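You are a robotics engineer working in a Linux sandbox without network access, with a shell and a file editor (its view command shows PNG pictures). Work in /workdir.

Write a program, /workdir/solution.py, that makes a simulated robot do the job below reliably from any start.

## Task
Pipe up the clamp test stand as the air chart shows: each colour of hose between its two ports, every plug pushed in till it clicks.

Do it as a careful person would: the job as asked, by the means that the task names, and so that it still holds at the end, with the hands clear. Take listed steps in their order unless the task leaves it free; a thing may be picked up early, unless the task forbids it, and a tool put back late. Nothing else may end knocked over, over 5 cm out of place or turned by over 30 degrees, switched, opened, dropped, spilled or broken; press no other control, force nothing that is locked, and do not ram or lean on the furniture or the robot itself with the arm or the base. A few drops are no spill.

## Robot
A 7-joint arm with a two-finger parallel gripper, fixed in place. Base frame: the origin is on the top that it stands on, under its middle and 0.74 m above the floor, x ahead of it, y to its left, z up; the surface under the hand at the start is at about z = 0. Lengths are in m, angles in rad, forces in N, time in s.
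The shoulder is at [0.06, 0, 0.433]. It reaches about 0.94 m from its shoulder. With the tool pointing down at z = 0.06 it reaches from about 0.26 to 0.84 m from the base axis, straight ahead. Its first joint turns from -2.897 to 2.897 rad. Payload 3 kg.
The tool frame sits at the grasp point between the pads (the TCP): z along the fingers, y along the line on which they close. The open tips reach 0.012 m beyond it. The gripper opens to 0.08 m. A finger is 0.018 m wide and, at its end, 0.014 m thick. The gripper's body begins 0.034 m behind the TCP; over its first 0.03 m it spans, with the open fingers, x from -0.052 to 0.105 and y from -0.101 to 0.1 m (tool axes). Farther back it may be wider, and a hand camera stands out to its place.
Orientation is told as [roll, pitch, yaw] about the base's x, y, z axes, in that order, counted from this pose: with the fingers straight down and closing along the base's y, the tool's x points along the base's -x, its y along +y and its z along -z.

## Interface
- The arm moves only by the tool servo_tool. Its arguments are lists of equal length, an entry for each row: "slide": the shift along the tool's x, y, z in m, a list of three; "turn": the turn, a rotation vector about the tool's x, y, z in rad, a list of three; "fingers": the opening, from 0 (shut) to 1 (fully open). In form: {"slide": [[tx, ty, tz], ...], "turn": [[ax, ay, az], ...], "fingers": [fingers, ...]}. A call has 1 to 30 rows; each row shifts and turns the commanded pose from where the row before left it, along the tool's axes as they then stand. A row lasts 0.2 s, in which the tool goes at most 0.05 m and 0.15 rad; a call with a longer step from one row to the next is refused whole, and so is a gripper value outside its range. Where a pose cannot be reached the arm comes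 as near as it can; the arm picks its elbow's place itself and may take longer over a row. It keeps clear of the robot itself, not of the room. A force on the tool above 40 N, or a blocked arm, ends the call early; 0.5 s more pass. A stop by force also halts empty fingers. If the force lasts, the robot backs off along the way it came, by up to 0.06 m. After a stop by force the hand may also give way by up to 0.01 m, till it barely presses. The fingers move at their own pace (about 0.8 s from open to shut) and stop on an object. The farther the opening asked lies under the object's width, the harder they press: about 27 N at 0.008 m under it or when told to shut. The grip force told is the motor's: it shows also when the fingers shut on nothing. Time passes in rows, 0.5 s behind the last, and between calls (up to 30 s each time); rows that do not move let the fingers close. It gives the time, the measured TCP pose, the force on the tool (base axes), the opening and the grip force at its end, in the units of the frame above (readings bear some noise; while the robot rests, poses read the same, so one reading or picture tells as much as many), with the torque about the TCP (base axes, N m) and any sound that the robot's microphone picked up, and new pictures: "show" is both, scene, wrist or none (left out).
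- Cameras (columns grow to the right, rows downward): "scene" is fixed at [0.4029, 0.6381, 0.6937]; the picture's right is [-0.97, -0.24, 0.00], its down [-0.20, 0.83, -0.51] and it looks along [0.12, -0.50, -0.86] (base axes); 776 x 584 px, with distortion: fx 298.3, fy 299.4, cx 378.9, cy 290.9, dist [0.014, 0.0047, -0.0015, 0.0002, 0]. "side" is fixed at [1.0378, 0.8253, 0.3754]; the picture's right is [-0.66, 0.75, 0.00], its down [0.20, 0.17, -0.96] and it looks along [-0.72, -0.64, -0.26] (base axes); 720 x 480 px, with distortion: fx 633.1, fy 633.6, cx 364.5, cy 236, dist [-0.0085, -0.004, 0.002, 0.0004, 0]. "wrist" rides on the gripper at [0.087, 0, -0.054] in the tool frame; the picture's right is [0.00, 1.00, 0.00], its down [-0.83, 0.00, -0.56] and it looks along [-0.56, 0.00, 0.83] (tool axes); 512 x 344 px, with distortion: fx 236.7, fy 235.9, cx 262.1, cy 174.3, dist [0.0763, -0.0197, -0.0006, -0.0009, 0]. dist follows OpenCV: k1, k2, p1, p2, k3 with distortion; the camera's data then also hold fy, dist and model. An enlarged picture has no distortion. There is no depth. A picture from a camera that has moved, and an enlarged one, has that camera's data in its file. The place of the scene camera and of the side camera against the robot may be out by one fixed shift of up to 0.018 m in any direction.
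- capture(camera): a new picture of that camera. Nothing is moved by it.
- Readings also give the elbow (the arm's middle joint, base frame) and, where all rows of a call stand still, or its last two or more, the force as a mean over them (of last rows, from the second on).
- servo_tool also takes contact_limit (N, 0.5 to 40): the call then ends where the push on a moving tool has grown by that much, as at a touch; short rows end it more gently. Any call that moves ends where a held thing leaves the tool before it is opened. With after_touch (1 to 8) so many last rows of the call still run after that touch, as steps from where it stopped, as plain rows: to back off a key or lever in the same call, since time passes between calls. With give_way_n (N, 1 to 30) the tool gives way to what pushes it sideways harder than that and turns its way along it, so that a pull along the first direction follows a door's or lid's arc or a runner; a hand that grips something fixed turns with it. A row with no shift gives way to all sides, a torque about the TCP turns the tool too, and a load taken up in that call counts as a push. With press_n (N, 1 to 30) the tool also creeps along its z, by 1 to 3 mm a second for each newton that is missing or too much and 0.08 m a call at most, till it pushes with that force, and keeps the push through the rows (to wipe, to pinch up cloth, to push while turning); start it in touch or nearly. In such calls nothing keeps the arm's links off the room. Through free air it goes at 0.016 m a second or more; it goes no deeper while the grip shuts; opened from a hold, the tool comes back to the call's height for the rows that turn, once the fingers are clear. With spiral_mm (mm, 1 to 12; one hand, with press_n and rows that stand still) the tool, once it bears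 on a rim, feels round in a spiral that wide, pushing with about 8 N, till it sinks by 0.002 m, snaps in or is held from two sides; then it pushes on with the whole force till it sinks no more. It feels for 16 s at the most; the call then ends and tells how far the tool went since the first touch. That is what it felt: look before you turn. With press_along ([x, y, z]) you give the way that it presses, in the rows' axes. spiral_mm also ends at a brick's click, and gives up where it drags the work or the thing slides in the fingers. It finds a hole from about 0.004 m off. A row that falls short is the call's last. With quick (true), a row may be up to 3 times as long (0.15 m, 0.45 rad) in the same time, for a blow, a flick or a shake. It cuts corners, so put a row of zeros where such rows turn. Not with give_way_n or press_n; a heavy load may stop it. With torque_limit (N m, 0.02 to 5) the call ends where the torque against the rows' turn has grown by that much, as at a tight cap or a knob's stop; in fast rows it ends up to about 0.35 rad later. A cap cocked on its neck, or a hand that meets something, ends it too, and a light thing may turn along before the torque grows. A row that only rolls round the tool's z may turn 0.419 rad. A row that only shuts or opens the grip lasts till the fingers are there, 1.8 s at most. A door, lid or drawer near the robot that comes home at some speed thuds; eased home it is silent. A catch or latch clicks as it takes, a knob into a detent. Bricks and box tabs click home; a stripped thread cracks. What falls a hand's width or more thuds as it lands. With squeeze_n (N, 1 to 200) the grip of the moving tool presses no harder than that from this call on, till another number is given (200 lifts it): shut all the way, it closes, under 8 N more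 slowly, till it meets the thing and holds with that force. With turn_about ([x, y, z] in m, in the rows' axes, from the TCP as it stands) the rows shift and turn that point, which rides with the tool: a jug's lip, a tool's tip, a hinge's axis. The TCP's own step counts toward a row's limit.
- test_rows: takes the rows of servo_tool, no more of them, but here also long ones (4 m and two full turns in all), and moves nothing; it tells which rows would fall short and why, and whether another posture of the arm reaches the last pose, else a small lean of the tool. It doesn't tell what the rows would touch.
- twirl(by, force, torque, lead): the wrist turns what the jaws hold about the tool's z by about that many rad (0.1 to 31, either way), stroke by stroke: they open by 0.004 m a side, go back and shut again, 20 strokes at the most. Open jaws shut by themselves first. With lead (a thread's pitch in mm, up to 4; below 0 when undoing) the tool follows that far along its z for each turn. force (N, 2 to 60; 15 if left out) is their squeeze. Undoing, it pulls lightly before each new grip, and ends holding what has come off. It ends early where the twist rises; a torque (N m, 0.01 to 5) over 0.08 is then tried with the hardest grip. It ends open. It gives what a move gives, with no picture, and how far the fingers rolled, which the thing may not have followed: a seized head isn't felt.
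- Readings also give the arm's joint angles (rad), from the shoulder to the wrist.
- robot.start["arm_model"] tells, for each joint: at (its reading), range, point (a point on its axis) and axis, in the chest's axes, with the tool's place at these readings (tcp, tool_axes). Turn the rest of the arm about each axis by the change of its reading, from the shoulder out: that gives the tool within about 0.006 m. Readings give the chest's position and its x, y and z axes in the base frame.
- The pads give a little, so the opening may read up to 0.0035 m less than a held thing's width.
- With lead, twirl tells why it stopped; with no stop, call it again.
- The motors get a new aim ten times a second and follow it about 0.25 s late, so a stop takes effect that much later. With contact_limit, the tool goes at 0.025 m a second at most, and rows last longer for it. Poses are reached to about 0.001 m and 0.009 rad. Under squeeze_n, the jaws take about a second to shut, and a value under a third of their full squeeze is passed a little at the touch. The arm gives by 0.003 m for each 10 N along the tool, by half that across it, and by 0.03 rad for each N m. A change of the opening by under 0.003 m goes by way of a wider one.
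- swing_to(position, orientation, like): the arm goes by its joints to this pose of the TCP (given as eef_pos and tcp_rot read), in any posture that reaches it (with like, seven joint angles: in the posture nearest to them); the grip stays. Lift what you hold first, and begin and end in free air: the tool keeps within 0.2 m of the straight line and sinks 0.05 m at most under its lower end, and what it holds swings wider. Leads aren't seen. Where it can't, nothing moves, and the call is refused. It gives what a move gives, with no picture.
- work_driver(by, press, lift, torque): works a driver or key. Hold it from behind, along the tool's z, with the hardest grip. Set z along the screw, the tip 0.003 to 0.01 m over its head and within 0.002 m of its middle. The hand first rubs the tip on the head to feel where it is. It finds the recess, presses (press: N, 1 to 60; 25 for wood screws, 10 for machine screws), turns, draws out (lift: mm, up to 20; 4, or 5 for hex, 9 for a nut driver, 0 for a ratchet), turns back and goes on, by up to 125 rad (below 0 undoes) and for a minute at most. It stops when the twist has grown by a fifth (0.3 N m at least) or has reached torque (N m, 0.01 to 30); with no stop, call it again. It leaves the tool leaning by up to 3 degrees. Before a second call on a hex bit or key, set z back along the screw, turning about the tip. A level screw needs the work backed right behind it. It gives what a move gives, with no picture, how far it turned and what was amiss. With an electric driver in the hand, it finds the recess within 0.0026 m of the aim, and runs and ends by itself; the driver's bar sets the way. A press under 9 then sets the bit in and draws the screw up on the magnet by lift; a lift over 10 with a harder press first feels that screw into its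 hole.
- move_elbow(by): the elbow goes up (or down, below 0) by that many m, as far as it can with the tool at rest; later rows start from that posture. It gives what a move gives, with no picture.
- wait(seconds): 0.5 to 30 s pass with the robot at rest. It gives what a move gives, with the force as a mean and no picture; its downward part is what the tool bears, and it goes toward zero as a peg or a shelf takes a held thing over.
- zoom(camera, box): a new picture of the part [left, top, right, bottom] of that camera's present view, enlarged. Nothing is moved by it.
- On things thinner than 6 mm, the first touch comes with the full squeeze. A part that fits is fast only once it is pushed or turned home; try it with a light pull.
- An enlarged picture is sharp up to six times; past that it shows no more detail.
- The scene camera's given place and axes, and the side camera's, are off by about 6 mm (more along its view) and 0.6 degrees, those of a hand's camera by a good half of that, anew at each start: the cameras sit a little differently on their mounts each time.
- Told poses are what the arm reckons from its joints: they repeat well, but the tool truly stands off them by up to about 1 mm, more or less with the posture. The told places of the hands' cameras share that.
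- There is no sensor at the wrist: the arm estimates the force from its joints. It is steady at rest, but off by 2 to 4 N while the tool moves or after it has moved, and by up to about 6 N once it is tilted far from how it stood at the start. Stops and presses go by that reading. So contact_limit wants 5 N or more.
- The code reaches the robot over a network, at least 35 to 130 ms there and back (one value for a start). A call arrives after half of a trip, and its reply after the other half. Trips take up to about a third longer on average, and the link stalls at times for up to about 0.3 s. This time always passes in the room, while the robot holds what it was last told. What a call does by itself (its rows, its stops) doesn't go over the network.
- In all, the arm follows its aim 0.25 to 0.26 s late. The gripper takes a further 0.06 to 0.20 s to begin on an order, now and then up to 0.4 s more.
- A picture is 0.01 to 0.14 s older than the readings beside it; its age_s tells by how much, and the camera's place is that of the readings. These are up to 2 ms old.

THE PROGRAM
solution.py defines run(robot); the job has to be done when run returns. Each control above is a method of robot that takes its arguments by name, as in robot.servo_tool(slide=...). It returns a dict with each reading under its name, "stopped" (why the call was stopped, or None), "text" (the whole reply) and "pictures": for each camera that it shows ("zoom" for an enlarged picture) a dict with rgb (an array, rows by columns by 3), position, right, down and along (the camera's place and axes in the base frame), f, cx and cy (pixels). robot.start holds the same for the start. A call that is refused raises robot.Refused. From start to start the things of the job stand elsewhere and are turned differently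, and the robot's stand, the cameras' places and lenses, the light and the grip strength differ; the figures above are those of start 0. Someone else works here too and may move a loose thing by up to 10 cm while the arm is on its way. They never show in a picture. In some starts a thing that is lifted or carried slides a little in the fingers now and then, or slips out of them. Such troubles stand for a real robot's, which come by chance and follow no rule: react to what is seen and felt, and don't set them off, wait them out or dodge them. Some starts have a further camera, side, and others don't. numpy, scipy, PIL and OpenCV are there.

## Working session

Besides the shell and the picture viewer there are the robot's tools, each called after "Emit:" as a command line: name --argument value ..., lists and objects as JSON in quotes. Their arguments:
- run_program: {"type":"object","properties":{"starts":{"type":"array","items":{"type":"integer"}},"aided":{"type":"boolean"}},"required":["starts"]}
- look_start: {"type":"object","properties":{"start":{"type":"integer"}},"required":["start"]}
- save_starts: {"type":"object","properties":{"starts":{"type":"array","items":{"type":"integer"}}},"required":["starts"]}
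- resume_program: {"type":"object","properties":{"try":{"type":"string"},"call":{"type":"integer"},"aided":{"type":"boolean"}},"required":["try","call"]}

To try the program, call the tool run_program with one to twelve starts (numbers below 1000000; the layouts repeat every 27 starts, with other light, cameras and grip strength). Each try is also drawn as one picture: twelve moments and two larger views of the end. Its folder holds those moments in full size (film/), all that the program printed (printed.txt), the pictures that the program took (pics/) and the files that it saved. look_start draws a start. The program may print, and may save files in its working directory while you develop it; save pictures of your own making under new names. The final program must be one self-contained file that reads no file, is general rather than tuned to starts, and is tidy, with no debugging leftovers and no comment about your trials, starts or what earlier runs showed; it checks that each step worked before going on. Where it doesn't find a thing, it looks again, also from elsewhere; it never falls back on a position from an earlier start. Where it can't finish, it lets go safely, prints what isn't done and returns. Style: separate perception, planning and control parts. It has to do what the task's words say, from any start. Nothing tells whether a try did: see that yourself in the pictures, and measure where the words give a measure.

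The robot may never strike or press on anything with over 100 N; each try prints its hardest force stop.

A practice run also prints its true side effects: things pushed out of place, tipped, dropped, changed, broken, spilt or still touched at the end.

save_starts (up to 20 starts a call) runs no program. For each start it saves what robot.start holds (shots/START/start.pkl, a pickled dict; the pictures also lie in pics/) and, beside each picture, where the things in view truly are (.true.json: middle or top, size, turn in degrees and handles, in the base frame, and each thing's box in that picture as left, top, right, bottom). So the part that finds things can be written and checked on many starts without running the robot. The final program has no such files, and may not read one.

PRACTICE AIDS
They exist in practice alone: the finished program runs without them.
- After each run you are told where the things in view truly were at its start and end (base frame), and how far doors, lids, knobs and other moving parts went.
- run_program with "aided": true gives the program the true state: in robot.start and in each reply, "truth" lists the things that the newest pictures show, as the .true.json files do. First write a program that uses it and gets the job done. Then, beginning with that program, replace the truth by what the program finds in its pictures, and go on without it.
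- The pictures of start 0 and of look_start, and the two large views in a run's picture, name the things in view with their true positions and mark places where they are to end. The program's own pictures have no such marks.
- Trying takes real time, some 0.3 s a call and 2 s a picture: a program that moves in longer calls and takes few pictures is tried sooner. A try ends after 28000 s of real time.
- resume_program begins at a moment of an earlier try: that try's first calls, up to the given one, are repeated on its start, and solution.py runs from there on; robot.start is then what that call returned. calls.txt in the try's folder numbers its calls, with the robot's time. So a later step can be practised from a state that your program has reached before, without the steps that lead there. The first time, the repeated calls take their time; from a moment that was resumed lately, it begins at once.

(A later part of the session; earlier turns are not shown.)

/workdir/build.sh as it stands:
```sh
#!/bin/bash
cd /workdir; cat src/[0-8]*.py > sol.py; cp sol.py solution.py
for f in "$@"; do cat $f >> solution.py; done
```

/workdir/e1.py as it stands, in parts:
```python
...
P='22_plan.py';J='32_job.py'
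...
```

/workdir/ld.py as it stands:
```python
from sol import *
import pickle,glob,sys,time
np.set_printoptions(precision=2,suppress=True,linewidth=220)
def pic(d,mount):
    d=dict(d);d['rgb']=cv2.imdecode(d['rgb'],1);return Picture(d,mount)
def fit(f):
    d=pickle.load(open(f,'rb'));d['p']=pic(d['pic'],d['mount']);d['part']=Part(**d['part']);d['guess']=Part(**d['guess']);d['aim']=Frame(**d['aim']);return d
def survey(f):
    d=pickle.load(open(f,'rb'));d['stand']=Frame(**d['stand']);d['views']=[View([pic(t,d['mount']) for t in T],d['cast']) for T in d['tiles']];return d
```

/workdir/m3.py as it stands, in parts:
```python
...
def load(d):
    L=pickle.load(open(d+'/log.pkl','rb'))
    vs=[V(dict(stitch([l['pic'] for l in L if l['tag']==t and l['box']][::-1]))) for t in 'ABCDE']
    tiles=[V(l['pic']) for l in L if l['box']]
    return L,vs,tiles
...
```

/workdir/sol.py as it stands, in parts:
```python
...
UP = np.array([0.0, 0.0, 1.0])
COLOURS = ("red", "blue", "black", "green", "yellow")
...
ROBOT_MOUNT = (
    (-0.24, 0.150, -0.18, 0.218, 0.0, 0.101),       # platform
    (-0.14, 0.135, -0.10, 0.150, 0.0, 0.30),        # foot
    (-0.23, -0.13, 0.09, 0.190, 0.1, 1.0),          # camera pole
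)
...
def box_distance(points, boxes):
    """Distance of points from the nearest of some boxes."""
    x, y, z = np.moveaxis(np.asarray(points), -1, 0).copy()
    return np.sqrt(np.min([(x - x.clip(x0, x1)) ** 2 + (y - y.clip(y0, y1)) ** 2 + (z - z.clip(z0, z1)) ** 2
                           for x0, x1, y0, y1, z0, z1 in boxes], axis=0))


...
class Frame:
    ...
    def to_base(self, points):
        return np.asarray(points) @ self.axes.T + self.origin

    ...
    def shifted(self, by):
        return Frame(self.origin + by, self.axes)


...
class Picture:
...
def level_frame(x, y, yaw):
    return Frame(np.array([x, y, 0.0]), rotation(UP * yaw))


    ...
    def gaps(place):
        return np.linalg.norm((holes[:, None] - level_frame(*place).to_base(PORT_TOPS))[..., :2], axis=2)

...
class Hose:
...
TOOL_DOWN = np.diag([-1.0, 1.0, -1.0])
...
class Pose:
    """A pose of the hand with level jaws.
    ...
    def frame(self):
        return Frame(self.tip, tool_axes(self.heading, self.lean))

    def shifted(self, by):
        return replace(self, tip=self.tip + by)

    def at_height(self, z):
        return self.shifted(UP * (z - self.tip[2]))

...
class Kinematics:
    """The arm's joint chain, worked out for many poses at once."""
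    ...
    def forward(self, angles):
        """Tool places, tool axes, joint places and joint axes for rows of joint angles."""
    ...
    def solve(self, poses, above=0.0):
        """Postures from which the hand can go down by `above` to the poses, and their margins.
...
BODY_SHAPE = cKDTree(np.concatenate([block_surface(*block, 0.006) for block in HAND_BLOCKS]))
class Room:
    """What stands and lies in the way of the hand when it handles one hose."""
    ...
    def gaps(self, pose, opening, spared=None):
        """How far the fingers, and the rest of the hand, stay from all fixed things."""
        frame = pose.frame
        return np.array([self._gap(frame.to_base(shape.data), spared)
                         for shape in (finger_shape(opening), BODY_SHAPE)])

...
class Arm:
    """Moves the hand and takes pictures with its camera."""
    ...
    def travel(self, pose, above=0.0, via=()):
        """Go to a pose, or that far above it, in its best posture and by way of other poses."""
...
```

Emit:
run_program --starts '[30]' --aided true

```text
start 30: the program ran to its end; ended at 66 s after 82 calls; force stops 0; side effects: air hose yellow a is still touched; picture: runs/015_start30/film.png
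truly, at the start (base frame, m): green air hose middle [0.437, 0.319, 0.003]; green air plug middle [0.655, 0.313, 0.007], turned -81.0 degrees; green air plug middle [0.218, 0.339, 0.007], turned -90.0 degrees; black air hose middle [0.642, 0.26, 0.005]; black air plug middle [0.852, 0.209, 0.007], turned -90.0 degrees; black air plug middle [0.432, 0.301, 0.007], turned -84.0 degrees; red air hose middle [0.393, 0.319, 0.005]; red air plug middle [0.608, 0.35, 0.007], turned -94.0 degrees; red air plug middle [0.18, 0.264, 0.007], turned -80.0 degrees; yellow air hose middle [0.579, 0.241, 0.004]; yellow air plug middle [0.797, 0.271, 0.007], turned -79.0 degrees; yellow air plug middle [0.36, 0.244, 0.007], turned -100.0 degrees; blue air hose middle [0.307, 0.219, 0.004]; blue air plug middle [0.527, 0.204, 0.007], turned -94.0 degrees; blue air plug middle [0.087, 0.239, 0.007], turned -95.0 degrees
truly, at the end (base frame, m): green air hose middle [0.437, 0.319, 0.003]; green air plug middle [0.655, 0.313, 0.007], turned -81.0 degrees; green air plug middle [0.218, 0.339, 0.007], turned -90.0 degrees; black air hose middle [0.637, 0.247, 0.007]; black air plug middle [0.853, 0.209, 0.007], turned -91.0 degrees; black air plug middle [0.426, 0.304, 0.007], turned -102.0 degrees; red air hose middle [0.393, 0.319, 0.005]; red air plug middle [0.608, 0.35, 0.007], turned -94.0 degrees; red air plug middle [0.18, 0.264, 0.007], turned -80.0 degrees; yellow air hose middle [0.612, 0.262, 0.053]; yellow air plug middle [0.798, 0.27, 0.151], turned -82.0 degrees; yellow air plug middle [0.409, 0.244, 0.007], turned -83.0 degrees; blue air hose middle [0.307, 0.219, 0.004]; blue air plug middle [0.527, 0.204, 0.007], turned -94.0 degrees; blue air plug middle [0.087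, 0.239, 0.007], turned -95.0 degrees
[ 0.68  1.12 -0.27  1.18  2.25 -0.14  1.41]
```

```bash
cd /workdir && cat > tails/x.py <<'EOF'

def run(robot):
    np.set_printoptions(precision=2,suppress=True,linewidth=200)
    K=Kinematics(robot.start);q0=np.array(robot.start['joint angles']);print(q0,robot.start['grip_width'])
    def sw(q,tag=None,like=True):
        q=np.array(q,float);p,a=K.forward(q[None])[:2]
        try:
            r=robot.swing_to(position=p[0].tolist(),orientation=Rotation.from_matrix(a[0]@TOOL_DOWN).as_euler('xyz').tolist(),**(dict(like=q.tolist()) if like else {}))
            if tag is not None:print(tag,'ok',p[0],a[0,:,2],r['grip_width'])
            return True
        except robot.Refused as e:print(tag,'REF',p[0],a[0,:,2]);return False
    q1=np.array([0.76,0.75,-0.23,1.76,1.63,-0.05,0.11]);q2=np.array([0.84,0.43,-0.3,2.19,0.93,0.08,-0.97])
    for s in (1,.8,.6,.4,.2):
        if sw(q0+s*(q1-q0),s): sw(q0)
    for k in range(4,7):
        q=q0.copy();q[k]=q1[k]
        if sw(q,'j%d'%(k+1)): sw(q0)
    if sw(q2,'q2'):sw(q0)
    for s in (.2,.4,.6,.8,1): sw(q0+s*(q1-q0),('seq',s))
    for s in (.33,.66,1): sw(q1+s*(q2-q1),('seq2',s))
EOF
./build.sh tails/x.py
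```

```text
(no output)
```

Emit:
resume_program --try "015_start30" --call 82

```text
start 30: the program ran to its end; ended at 93 s after 22 calls; force stops 0; side effects: air hose yellow a is still touched; picture: runs/016_start30/film.png
truly, at the start (base frame, m): green air hose middle [0.437, 0.319, 0.003]; green air plug middle [0.655, 0.313, 0.007], turned -81.0 degrees; green air plug middle [0.218, 0.339, 0.007], turned -90.0 degrees; black air hose middle [0.642, 0.26, 0.005]; black air plug middle [0.852, 0.209, 0.007], turned -90.0 degrees; black air plug middle [0.432, 0.301, 0.007], turned -84.0 degrees; red air hose middle [0.393, 0.319, 0.005]; red air plug middle [0.608, 0.35, 0.007], turned -94.0 degrees; red air plug middle [0.18, 0.264, 0.007], turned -80.0 degrees; yellow air hose middle [0.579, 0.241, 0.004]; yellow air plug middle [0.797, 0.271, 0.007], turned -79.0 degrees; yellow air plug middle [0.36, 0.244, 0.007], turned -100.0 degrees; blue air hose middle [0.307, 0.219, 0.004]; blue air plug middle [0.527, 0.204, 0.007], turned -94.0 degrees; blue air plug middle [0.087, 0.239, 0.007], turned -95.0 degrees
truly, at the end (base frame, m): green air hose middle [0.437, 0.319, 0.003]; green air plug middle [0.655, 0.313, 0.007], turned -81.0 degrees; green air plug middle [0.218, 0.339, 0.007], turned -90.0 degrees; black air hose middle [0.635, 0.236, 0.007]; black air plug middle [0.852, 0.209, 0.007], turned -91.0 degrees; black air plug middle [0.428, 0.303, 0.007], turned -117.0 degrees; red air hose middle [0.393, 0.319, 0.005]; red air plug middle [0.608, 0.35, 0.007], turned -94.0 degrees; red air plug middle [0.18, 0.264, 0.007], turned -80.0 degrees; yellow air hose middle [0.614, 0.248, 0.132]; yellow air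 plug middle [0.629, 0.265, 0.238], turned 95.0 degrees; yellow air plug middle [0.474, 0.256, 0.007], turned -93.0 degrees; blue air hose middle [0.307, 0.219, 0.004]; blue air plug middle [0.527, 0.204, 0.007], turned -94.0 degrees; blue air plug middle [0.087, 0.239, 0.007], turned -95.0 degrees; air chart middle [0.513, -0.124, 0.133], turned 176.0 degrees
[ 0.68  1.12 -0.27  1.18  2.25 -0.14  1.41] 0.0147
1 REF [0.71 0.27 0.21] [ 0.59  0.19 -0.78]
0.8 REF [0.73 0.27 0.2 ] [ 0.63  0.17 -0.76]
0.6 REF [0.75 0.27 0.19] [ 0.66  0.16 -0.73]
0.4 ok [0.76 0.27 0.18] [ 0.69  0.15 -0.71] 0.0147
0.2 ok [0.78 0.27 0.17] [ 0.71  0.14 -0.69] 0.0147
j5 ok [0.83 0.28 0.21] [ 0.78  0.15 -0.6 ] 0.0147
j6 ok [0.79 0.29 0.16] [ 0.73  0.22 -0.65] 0.0147
j7 ok [0.79 0.27 0.16] [ 0.73  0.13 -0.67] 0.0147
q2 REF [0.62 0.26 0.25] [ 0.42  0.21 -0.88]
('seq', 0.2) ok [0.78 0.27 0.17] [ 0.71  0.14 -0.69] 0.0145
('seq', 0.4) ok [0.76 0.27 0.18] [ 0.69  0.15 -0.71] 0.0145
('seq', 0.6) ok [0.75 0.27 0.19] [ 0.66  0.16 -0.73] 0.0145
('seq', 0.8) ok [0.73 0.27 0.2 ] [ 0.63  0.17 -0.76] 0.0145
('seq', 1) ok [0.71 0.27 0.21] [ 0.59  0.19 -0.78] 0.0145
('seq2', 0.33) ok [0.69 0.27 0.23] [ 0.55  0.21 -0.81] 0.0147
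('seq2', 0.66) ok [0.66 0.27 0.24] [ 0.49  0.22 -0.84] 0.0147
('seq2', 1) ok [0.62 0.26 0.25] [ 0.42  0.21 -0.88] 0.0147
```

```bash
cd /workdir && for s in 6 55; do grep -h -B5 "missed the hose" runs/011_start$s/log.txt | grep -v swing | cut -c1-135; done; echo; grep -h -B2 -A1 "passed its limit" runs/011*/log.txt | cut -c1-150; echo; grep -h -B2 "something is in" runs/011*/log.txt | cut -c1-150
```

```text
 890.0 c708     servo [0.406, 0.2333, 0.0265] h331 l-0 F [-0.9, 0.2, 2.2] w 0.0256   STOP stopped in row 10: the force on the tool chan
 890.8 c709     servo [0.406, 0.2333, 0.0267] h331 l-0 F [-0.2, 0.7, 1.4] w 0.0256   
 892.2 c710     servo [0.406, 0.2333, 0.0268] h331 l-0 F [0.0, 0.4, 0.8] w 0.0   
 892.2 c710 !! take_hose the fingers missed the hose
--
 923.5 c743     servo [0.7721, 0.216, 0.0285] h210 l-0 F [-0.8, -1.3, 0.7] w 0.026   STOP stopped in row 10: the force on the tool chan
 924.3 c744     servo [0.7712, 0.2157, 0.0284] h210 l0 F [-1.6, 0.8, -0.7] w 0.026   
 925.7 c745     servo [0.7712, 0.2157, 0.0284] h210 l0 F [-1.1, 0.9, -1.7] w 0.0   
 925.7 c745 !! take_hose the fingers missed the hose
--
 959.0 c778     servo [0.7894, 0.2433, 0.0246] h277 l0 F [1.9, -1.0, 6.4] w 0.0252   
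 961.7 c779     servo [0.7903, 0.2442, 0.023] h278 l-0 F [-1.6, 1.5, -0.1] w 0.0256   STOP stopped in row 10: the force on the tool cha
 962.5 c780     servo [0.7905, 0.2442, 0.0233] h278 l-0 F [-1.3, 1.5, -0.4] w 0.0256   
 963.9 c781     servo [0.7905, 0.2442, 0.0232] h278 l-0 F [-1.4, 1.5, -0.1] w 0.0   
 963.9 c781 !! take_hose the fingers missed the hose
 187.1 c181     servo [0.723, 0.1651, 0.0642] h291 l0 F [-0.5, 0.5, 1.5] w 0.0258   
 191.0 c182     servo [0.7231, 0.1652, 0.0554] h291 l0 F [-0.4, -0.5, 1.9] w 0.0258   
 191.8 c183     servo [0.7232, 0.1652, 0.0556] h291 l0 F [-0.5, -0.2, 1.8] w 0.0258   
 193.2 c184     servo [0.7231, 0.1654, 0.0558] h291 l0 F [-1.0, 0.1, 2.3] w 0.0   
 193.2 c184 !! take_hose the fingers missed the hose

1100.4 c894     swing [0.2272, 0.2156, 0.0556] h245 l25 F [-0.3, 0.3, 0.7] w 0.0258   
1103.0 c895     servo [0.2274, 0.216, 0.0178] h245 l25 F [0.4, 0.3, 0.3] w 0.0258   
1105.0 c896     servo [0.2275, 0.2161, 0.0152] h245 l25 F [-1.1, -0.2, -0.6] w 0.0258   STOP stopped in row 8: the force on the tool passed its limit 
1105.8 c897     servo [0.2276, 0.2161, 0.016] h245 l25 F [-1.3, -0.5, -1.3] w 0.0258   
--
 573.9 c470     servo [0.2774, 0.262, 0.1816] h357 l0 F [-1.7, -0.8, -3.1] w 0.0026   
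 578.8 c471     servo [0.1859, 0.3172, 0.1806] h350 l0 F [1.1, -1.1, -0.9] w 0.0026   
 587.3 c472     servo [0.295, 0.2916, 0.0261] h350 l0 F [-0.5, -0.8, -0.1] w 0.0027   STOP stopped in row 10: the force on the tool passed its limit a
 587.3 c472 > let_go
--
1002.7 c815     servo [0.6642, 0.2234, 0.0125] h176 l0 F [-4.6, -0.6, -0.9] w 0.0264   
1003.5 c816     servo [0.6642, 0.2234, 0.0126] h176 l0 F [-3.7, -0.2, -3.6] w 0.0264   
1004.5 c817     servo [0.6642, 0.2236, 0.0128] h176 l-0 F [-0.5, 0.4, -2.2] w 0.014   STOP stopped in row 1: the force on the tool passed its limit at
1004.5 c817 > draw_out
--
1138.8 c909     swing [0.227, 0.2316, 0.0605] h253 l25 F [-0.4, 1.0, -0.9] w 0.026   
1141.4 c910     servo [0.2275, 0.2317, 0.0227] h253 l25 F [-0.1, 0.1, -0.7] w 0.026   
1145.0 c911     servo [0.2273, 0.2318, 0.0152] h253 l25 F [-0.9, -0.7, -1.6] w 0.026   STOP stopped in row 15: the force on the tool passed its limit 
1145.9 c912     servo [0.2273, 0.2318, 0.0153] h253 l25 F [-0.8, -0.7, -1.6] w 0.026   
--
1250.0 c997 < insertion yellow Part([ 0.0001 -0.0001  0.0123] [ 0.753 -0.004  0.658]) valve DROP 94.700 -> Pose([0.3957 0.1352 0.0762] h100 l-48.9)
1252.7 c998     swing [0.3262, 0.244, 0.1925] h110 l43 F [1.0, -0.9, -2.1] w 0.0132   
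1254.2 c999     swing [0.3199, 0.2404, 0.2746] h125 l41 F [3.6, -1.1, -1.0] w 0.0  OFF 0.025 STOP the force on the tool passed its limit at 47 N (the 
1254.2 c999 !! plug_in it slipped out of the fingers

1138.7 c988     servo [0.2299, 0.3272, 0.038] h87 l47 F [-0.1, -0.7, 0.9] w 0.026   
1139.9 c989     servo [0.2303, 0.3274, 0.0339] h87 l47 F [-0.2, -1.3, 0.6] w 0.026  OFF 0.016  out of reach, approached as far as the arm can: row 3 (
1139.9 c989 !! take_plug something is in the way of the fingers
--
 451.5 c405     servo [0.2364, 0.3119, 0.0383] h77 l46 F [0.8, 0.1, 0.8] w 0.0261   
 452.5 c406     servo [0.2363, 0.3117, 0.0374] h77 l46 F [1.5, -0.2, 0.0] w 0.0261  OFF 0.021  out of reach, approached as far as the arm can: row 2 (
 452.5 c406 !! take_plug something is in the way of the fingers
--
 687.0 c623     servo [0.2232, 0.3192, 0.0385] h81 l46 F [-1.2, -0.5, 0.2] w 0.026   
 687.8 c624     servo [0.2232, 0.3193, 0.0386] h81 l46 F [-1.8, -0.8, 0.0] w 0.026  OFF 0.023  out of reach, approached as far as the arm can: row 1 (
 687.8 c624 !! take_plug something is in the way of the fingers
```

```bash
cd /workdir && grep -h "out of reach, app" runs/011*/log.txt runs/009*/log.txt | sed 's/F \[.*OFF/OFF/; s/out of reach, approached as far as the arm can//' | cut -c1-170 | head -30; cat > k6.py <<'EOF'
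from ld import *
K=Kinematics(pickle.load(open('shots/0/start.pkl','rb')));K.stand=level_frame(.48,.177,0)
for p in [Pose(np.array([.2299,.3272,.016]),87,47),Pose(np.array([.2364,.3119,.016]),77,46),Pose(np.array([.2232,.3192,.016]),81,46),Pose(np.array([.2564,.3306,.016]),81,46),Pose(np.array([.2232,.3192,.016]),441,46)]:
  for ab in (0,.04):
    q,m=K.solve([p],ab);P=K.forward(q)[2][0];print(p.tip,p.heading,q[0],m,'elbow',P[3],'wrist',P[4])
EOF
python k6.py
```

```text
1139.9 c989     servo [0.2303, 0.3274, 0.0339] h87 l47 OFF 0.016  : row 3 (row 3: the arm would meet the robot's body; short by 0.
1361.5 c1160     servo [0.2002, 0.2234, 0.1976] h266 l-0 OFF 0.144  : row 1 (row 1: the arm would meet the robot's body; short by 0.
1363.5 c1162     servo [0.2002, 0.2235, 0.1976] h266 l-0 OFF 0.030  : row 1 (row 1: the arm would meet the robot's body; short by 0.
1364.3 c1163     servo [0.2002, 0.2235, 0.1976] h266 l-0 OFF 0.050  : row 1 (row 1: the arm would meet the robot's body; short by 0.
1365.1 c1164     servo [0.2002, 0.2235, 0.1976] h266 l-0 OFF 0.102  : row 1 (row 1: the arm would meet the robot's body; short by 0.
 930.8 c778     servo [0.3348, 0.1767, 0.1954] h136 l-49 OFF 0.105  : row 4 (row 4: the arm would meet the robot's body; short by 0.
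1073.1 c863     servo [0.2031, 0.2546, 0.2598] h265 l-1 OFF 0.040  : row 13 (row 13: joint 5, 6 at its end (1 is at the shoulder); 
1132.8 c902     servo [0.2195, 0.2213, 0.2272] h229 l-0 OFF 0.050  : row 6 (row 6: the arm would meet the robot's body; short by 0.
1134.7 c904     servo [0.2195, 0.2213, 0.2272] h229 l-0 OFF 0.030  : row 1 (row 1: the arm would meet the robot's body; short by 0.
1135.5 c905     servo [0.2195, 0.2213, 0.2272] h229 l-0 OFF 0.050  : row 1 (row 1: the arm would meet the robot's body; short by 0.
1136.2 c906     servo [0.2195, 0.2213, 0.2272] h229 l-0 OFF 0.073  : row 1 (row 1: the arm would meet the robot's body; short by 0.
 452.5 c406     servo [0.2363, 0.3117, 0.0374] h77 l46 OFF 0.021  : row 2 (row 2: the arm would meet the robot's body; short by 0.
 687.8 c624     servo [0.2232, 0.3193, 0.0386] h81 l46 OFF 0.023  : row 1 (row 1: the arm would meet the robot's body; short by 0.
1232.2 c984     servo [0.2516, 0.2055, 0.2597] h256 l-1 OFF 0.040  : row 10 (row 10: joint 5, 6 at its end (1 is at the shoulder); 
[0.23 0.33 0.02] 87 [ 0.65  0.75  0.19  2.55  2.6   0.87 -0.26] [0.26] elbow [0.27 0.18 0.61] wrist [0.25 0.23 0.22]
[0.23 0.33 0.02] 87 [ 0.66  0.61  0.21  2.63  2.6   0.82 -0.2 ] [0.26] elbow [0.24 0.16 0.65] wrist [0.24 0.23 0.26]
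[0.24 0.31 0.02] 77 [ 0.57  0.76  0.24  2.59  2.77  0.9  -0.31] [0.09] elbow [0.28 0.17 0.61] wrist [0.24 0.22 0.22]
[0.24 0.31 0.02] 77 [ 0.6   0.6   0.25  2.67  2.78  0.85 -0.24] [0.09] elbow [0.25 0.15 0.65] wrist [0.24 0.22 0.26]
[0.22 0.32 0.02] 81 [ 0.62  0.76  0.23  2.59  2.74  0.89 -0.31] [0.12] elbow [0.27 0.17 0.61] wrist [0.24 0.23 0.22]
[0.22 0.32 0.02] 81 [ 0.64  0.6   0.25  2.67  2.74  0.84 -0.24] [0.12] elbow [0.24 0.16 0.65] wrist [0.23 0.23 0.26]
[0.26 0.33 0.02] 81 [ 0.69  0.74  0.15  2.52  2.68  0.85 -0.2 ] [0.19] elbow [0.26 0.18 0.61] wrist [0.26 0.24 0.22]
[0.26 0.33 0.02] 81 [ 0.71  0.6   0.16  2.6   2.67  0.8  -0.14] [0.19] elbow [0.24 0.17 0.65] wrist [0.25 0.24 0.26]
[0.22 0.32 0.02] 441 [ 0.7   1.06  0.03  2.77 -0.43 -0.58 -3.6 ] [-1.] elbow [0.3  0.21 0.52] wrist [0.16 0.1  0.17]
[0.22 0.32 0.02] 441 [ 0.7   0.93  0.04  2.86 -0.44 -0.58 -3.58] [-1.] elbow [0.29 0.2  0.56] wrist [0.16 0.1  0.2 ]
```

```bash
cd /workdir && cat > tails/x.py <<'EOF'

def run(robot):
    import re
    np.set_printoptions(precision=3,suppress=True,linewidth=200)
    arm=Arm(robot);K=arm.kinematics;S=K.stand=level_frame(.43,.078,0)
    room=Room(S,{c:Hose(np.array([[2.,2,0]]),[],set(),set()) for c in COLOURS},'red');F=open('log.txt','w')
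    def test(by,n):
        r=robot.test_rows(slide=[(by/n@arm.aim.axes).tolist()]*n,turn=[[0,0,0]]*n,fingers=[.3]*n);return r['text'][:150].replace('\n',' ')
    for y in (.30,.33,.36):
      for x in (.20,.23,.26,.29):
        for h in (70,85,100):
            p=Pose(np.array([x,y,.016]),h,46);m=K.solve([p],.04)[1][0];g=room.gaps(p,.026)[1]
            if m<0.02 or g<.003: print(x,y,h,'skip %.2f %.3f'%(m,g),file=F);continue
            try: arm.travel(p,.05,[p.at_height(.15)])
            except Setback as e: print(x,y,h,e,file=F);continue
            print(x,y,h,'%.2f %.3f'%(m,g),test(-.05*UP,5),file=F)
EOF
./build.sh tails/x.py; python -c "
import json,glob
for s in range(27):
    d=json.load(open(glob.glob('/workdir/shots/%d/pics/*scene.true.json'%s)[0]));d=d if isinstance(d,list) else d.get('things',d)
    print(s,[round(t['centre'][1],2) for t in d if t['name']=='blue air hose'],end=' ')"
```

```text
0 [0.22] 1 [0.26] 2 [0.21] 3 [0.22] 4 [0.26] 5 [0.25] 6 [0.22] 7 [0.22] 8 [0.26] 9 [0.2] 10 [0.29] 11 [0.21] 12 [0.25] 13 [0.25] 14 [0.26] 15 [0.2] 16 [0.22] 17 [0.22] 18 [0.26] 19 [0.16] 20 [0.26] 21 [0.24] 22 [0.27] 23 [0.25] 24 [0.21] 25 [0.27] 26 [0.27] 
```

Emit:
run_program --starts '[0]' --aided true

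```text
start 0: the program ran to its end; ended at 57 s after 56 calls; force stops 0; side effects: none; picture: runs/017_start0/film.png
truly, at the start (base frame, m): green air hose middle [0.388, 0.358, 0.004]; green air plug middle [0.609, 0.367, 0.007], turned -87.0 degrees; green air plug middle [0.168, 0.343, 0.007], turned -87.0 degrees; black air hose middle [0.412, 0.282, 0.004]; black air plug middle [0.629, 0.319, 0.007], turned -80.0 degrees; black air plug middle [0.196, 0.238, 0.007], turned -79.0 degrees; red air hose middle [0.339, 0.302, 0.004]; red air plug middle [0.559, 0.32, 0.007], turned -85.0 degrees; red air plug middle [0.119, 0.289, 0.007], turned -86.0 degrees; yellow air hose middle [0.54, 0.242, 0.004]; yellow air plug middle [0.761, 0.243, 0.007], turned -89.0 degrees; yellow air plug middle [0.32, 0.234, 0.007], turned -88.0 degrees; blue air hose middle [0.301, 0.217, 0.004]; blue air plug middle [0.522, 0.211, 0.007], turned -92.0 degrees; blue air plug middle [0.081, 0.23, 0.007], turned -93.0 degrees
truly, at the end (base frame, m): green air hose middle [0.388, 0.358, 0.004]; green air plug middle [0.609, 0.367, 0.007], turned -87.0 degrees; green air plug middle [0.168, 0.343, 0.007], turned -87.0 degrees; black air hose middle [0.412, 0.282, 0.004]; black air plug middle [0.629, 0.319, 0.007], turned -80.0 degrees; black air plug middle [0.196, 0.238, 0.007], turned -79.0 degrees; red air hose middle [0.339, 0.302, 0.004]; red air plug middle [0.559, 0.32, 0.007], turned -85.0 degrees; red air plug middle [0.119, 0.289, 0.007], turned -86.0 degrees; yellow air hose middle [0.54, 0.242, 0.004]; yellow air plug middle [0.761, 0.243, 0.007], turned -89.0 degrees; yellow air plug middle [0.32, 0.234, 0.007], turned -88.0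 degrees; blue air hose middle [0.301, 0.217, 0.004]; blue air plug middle [0.522, 0.211, 0.007], turned -92.0 degrees; blue air plug middle [0.081, 0.23, 0.007], turned -93.0 degrees
```

```bash
cd /workdir && cut -c1-150 runs/017_start0/log.txt
```

```text
0.2 0.3 70 skip -1.00 -0.002
0.2 0.3 85 skip 0.17 -0.002
0.2 0.3 100 skip 0.36 -0.002
0.23 0.3 70 skip -1.00 -0.002
0.23 0.3 85 skip 0.26 -0.002
0.23 0.3 100 skip 0.41 -0.002
0.26 0.3 70 0.03 0.010 every row is in reach
0.26 0.3 85 skip 0.34 -0.001
0.26 0.3 100 0.45 0.010 every row is in reach
0.29 0.3 70 0.10 0.010 every row is in reach
0.29 0.3 85 0.41 0.010 every row is in reach
0.29 0.3 100 0.50 0.010 every row is in reach
0.2 0.33 70 skip -1.00 -0.002
0.2 0.33 85 skip 0.12 -0.002
0.2 0.33 100 skip 0.42 -0.002
0.23 0.33 70 skip -1.00 -0.002
0.23 0.33 85 0.20 0.010 every row is in reach
0.23 0.33 100 skip 0.46 -0.002
0.26 0.33 70 skip -1.00 0.010
0.26 0.33 85 0.28 0.010 every row is in reach
0.26 0.33 100 0.51 0.010 every row is in reach
0.29 0.33 70 0.04 0.010 every row is in reach
0.29 0.33 85 0.36 0.010 every row is in reach
0.29 0.33 100 0.55 0.010 every row is in reach
0.2 0.36 70 skip -1.00 0.003
0.2 0.36 85 skip 0.07 -0.002
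0.2 0.36 100 0.39 0.010 every row is in reach
0.23 0.36 70 skip -1.00 0.010
0.23 0.36 85 0.16 0.010 every row is in reach
0.23 0.36 100 0.48 0.010 every row is in reach
0.26 0.36 70 skip -1.00 0.010
0.26 0.36 85 0.24 0.010 every row is in reach
0.26 0.36 100 0.56 0.010 every row is in reach
0.29 0.36 70 skip -1.00 0.010
0.29 0.36 85 0.32 0.010 every row is in reach
0.29 0.36 100 0.61 0.010 every row is in reach
```

```bash
cd /workdir && cat > k6.py <<'EOF'
from ld import *
for p in [Pose(np.array([.2303,.3274,.0339]),87,47),Pose(np.array([.2363,.3117,.0374]),77,46),Pose(np.array([.2232,.3193,.0386]),81,46),Pose(np.array([.23,.33,.016]),85,46),Pose(np.array([.2314,.3293,.0204]),100,45),Pose(np.array([.196,.072,.088]),392,-45)]:
    o=[]
    for dz in (0,-.005,-.02):
        P=p.shifted(UP*dz).frame.to_base(BODY_SHAPE.data);d=box_distance(P,ROBOT_MOUNT);o.append((round(d.min()*1000),BODY_SHAPE.data[d.argmin()]))
    print(p.tip,p.heading,o)
EOF
python k6.py
```

```text
[0.23 0.33 0.03] 87 [(16, array([-0.03, -0.08, -0.11])), (16, array([-0.03, -0.08, -0.11])), (16, array([-0.03, -0.08, -0.11]))]
[0.24 0.31 0.04] 77 [(14, array([-0.04, -0.04, -0.14])), (13, array([-0.04, -0.04, -0.15])), (11, array([-0.04, -0.04, -0.16]))]
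[0.22 0.32 0.04] 81 [(10, array([-0.04, -0.04, -0.14])), (9, array([-0.04, -0.04, -0.14])), (7, array([-0.04, -0.04, -0.16]))]
[0.23 0.33 0.02] 85 [(22, array([-0.03, -0.07, -0.11])), (22, array([-0.03, -0.07, -0.11])), (22, array([-0.03, -0.07, -0.11]))]
[0.23 0.33 0.02] 100 [(0, array([-0.03, -0.1 , -0.11])), (0, array([-0.03, -0.1 , -0.11])), (0, array([-0.03, -0.1 , -0.11]))]
[0.2  0.07 0.09] 392 [(17, array([ 0.  , -0.1 , -0.03])), (14, array([-0.  , -0.1 , -0.03])), (4, array([-0.02, -0.1 , -0.03]))]
```

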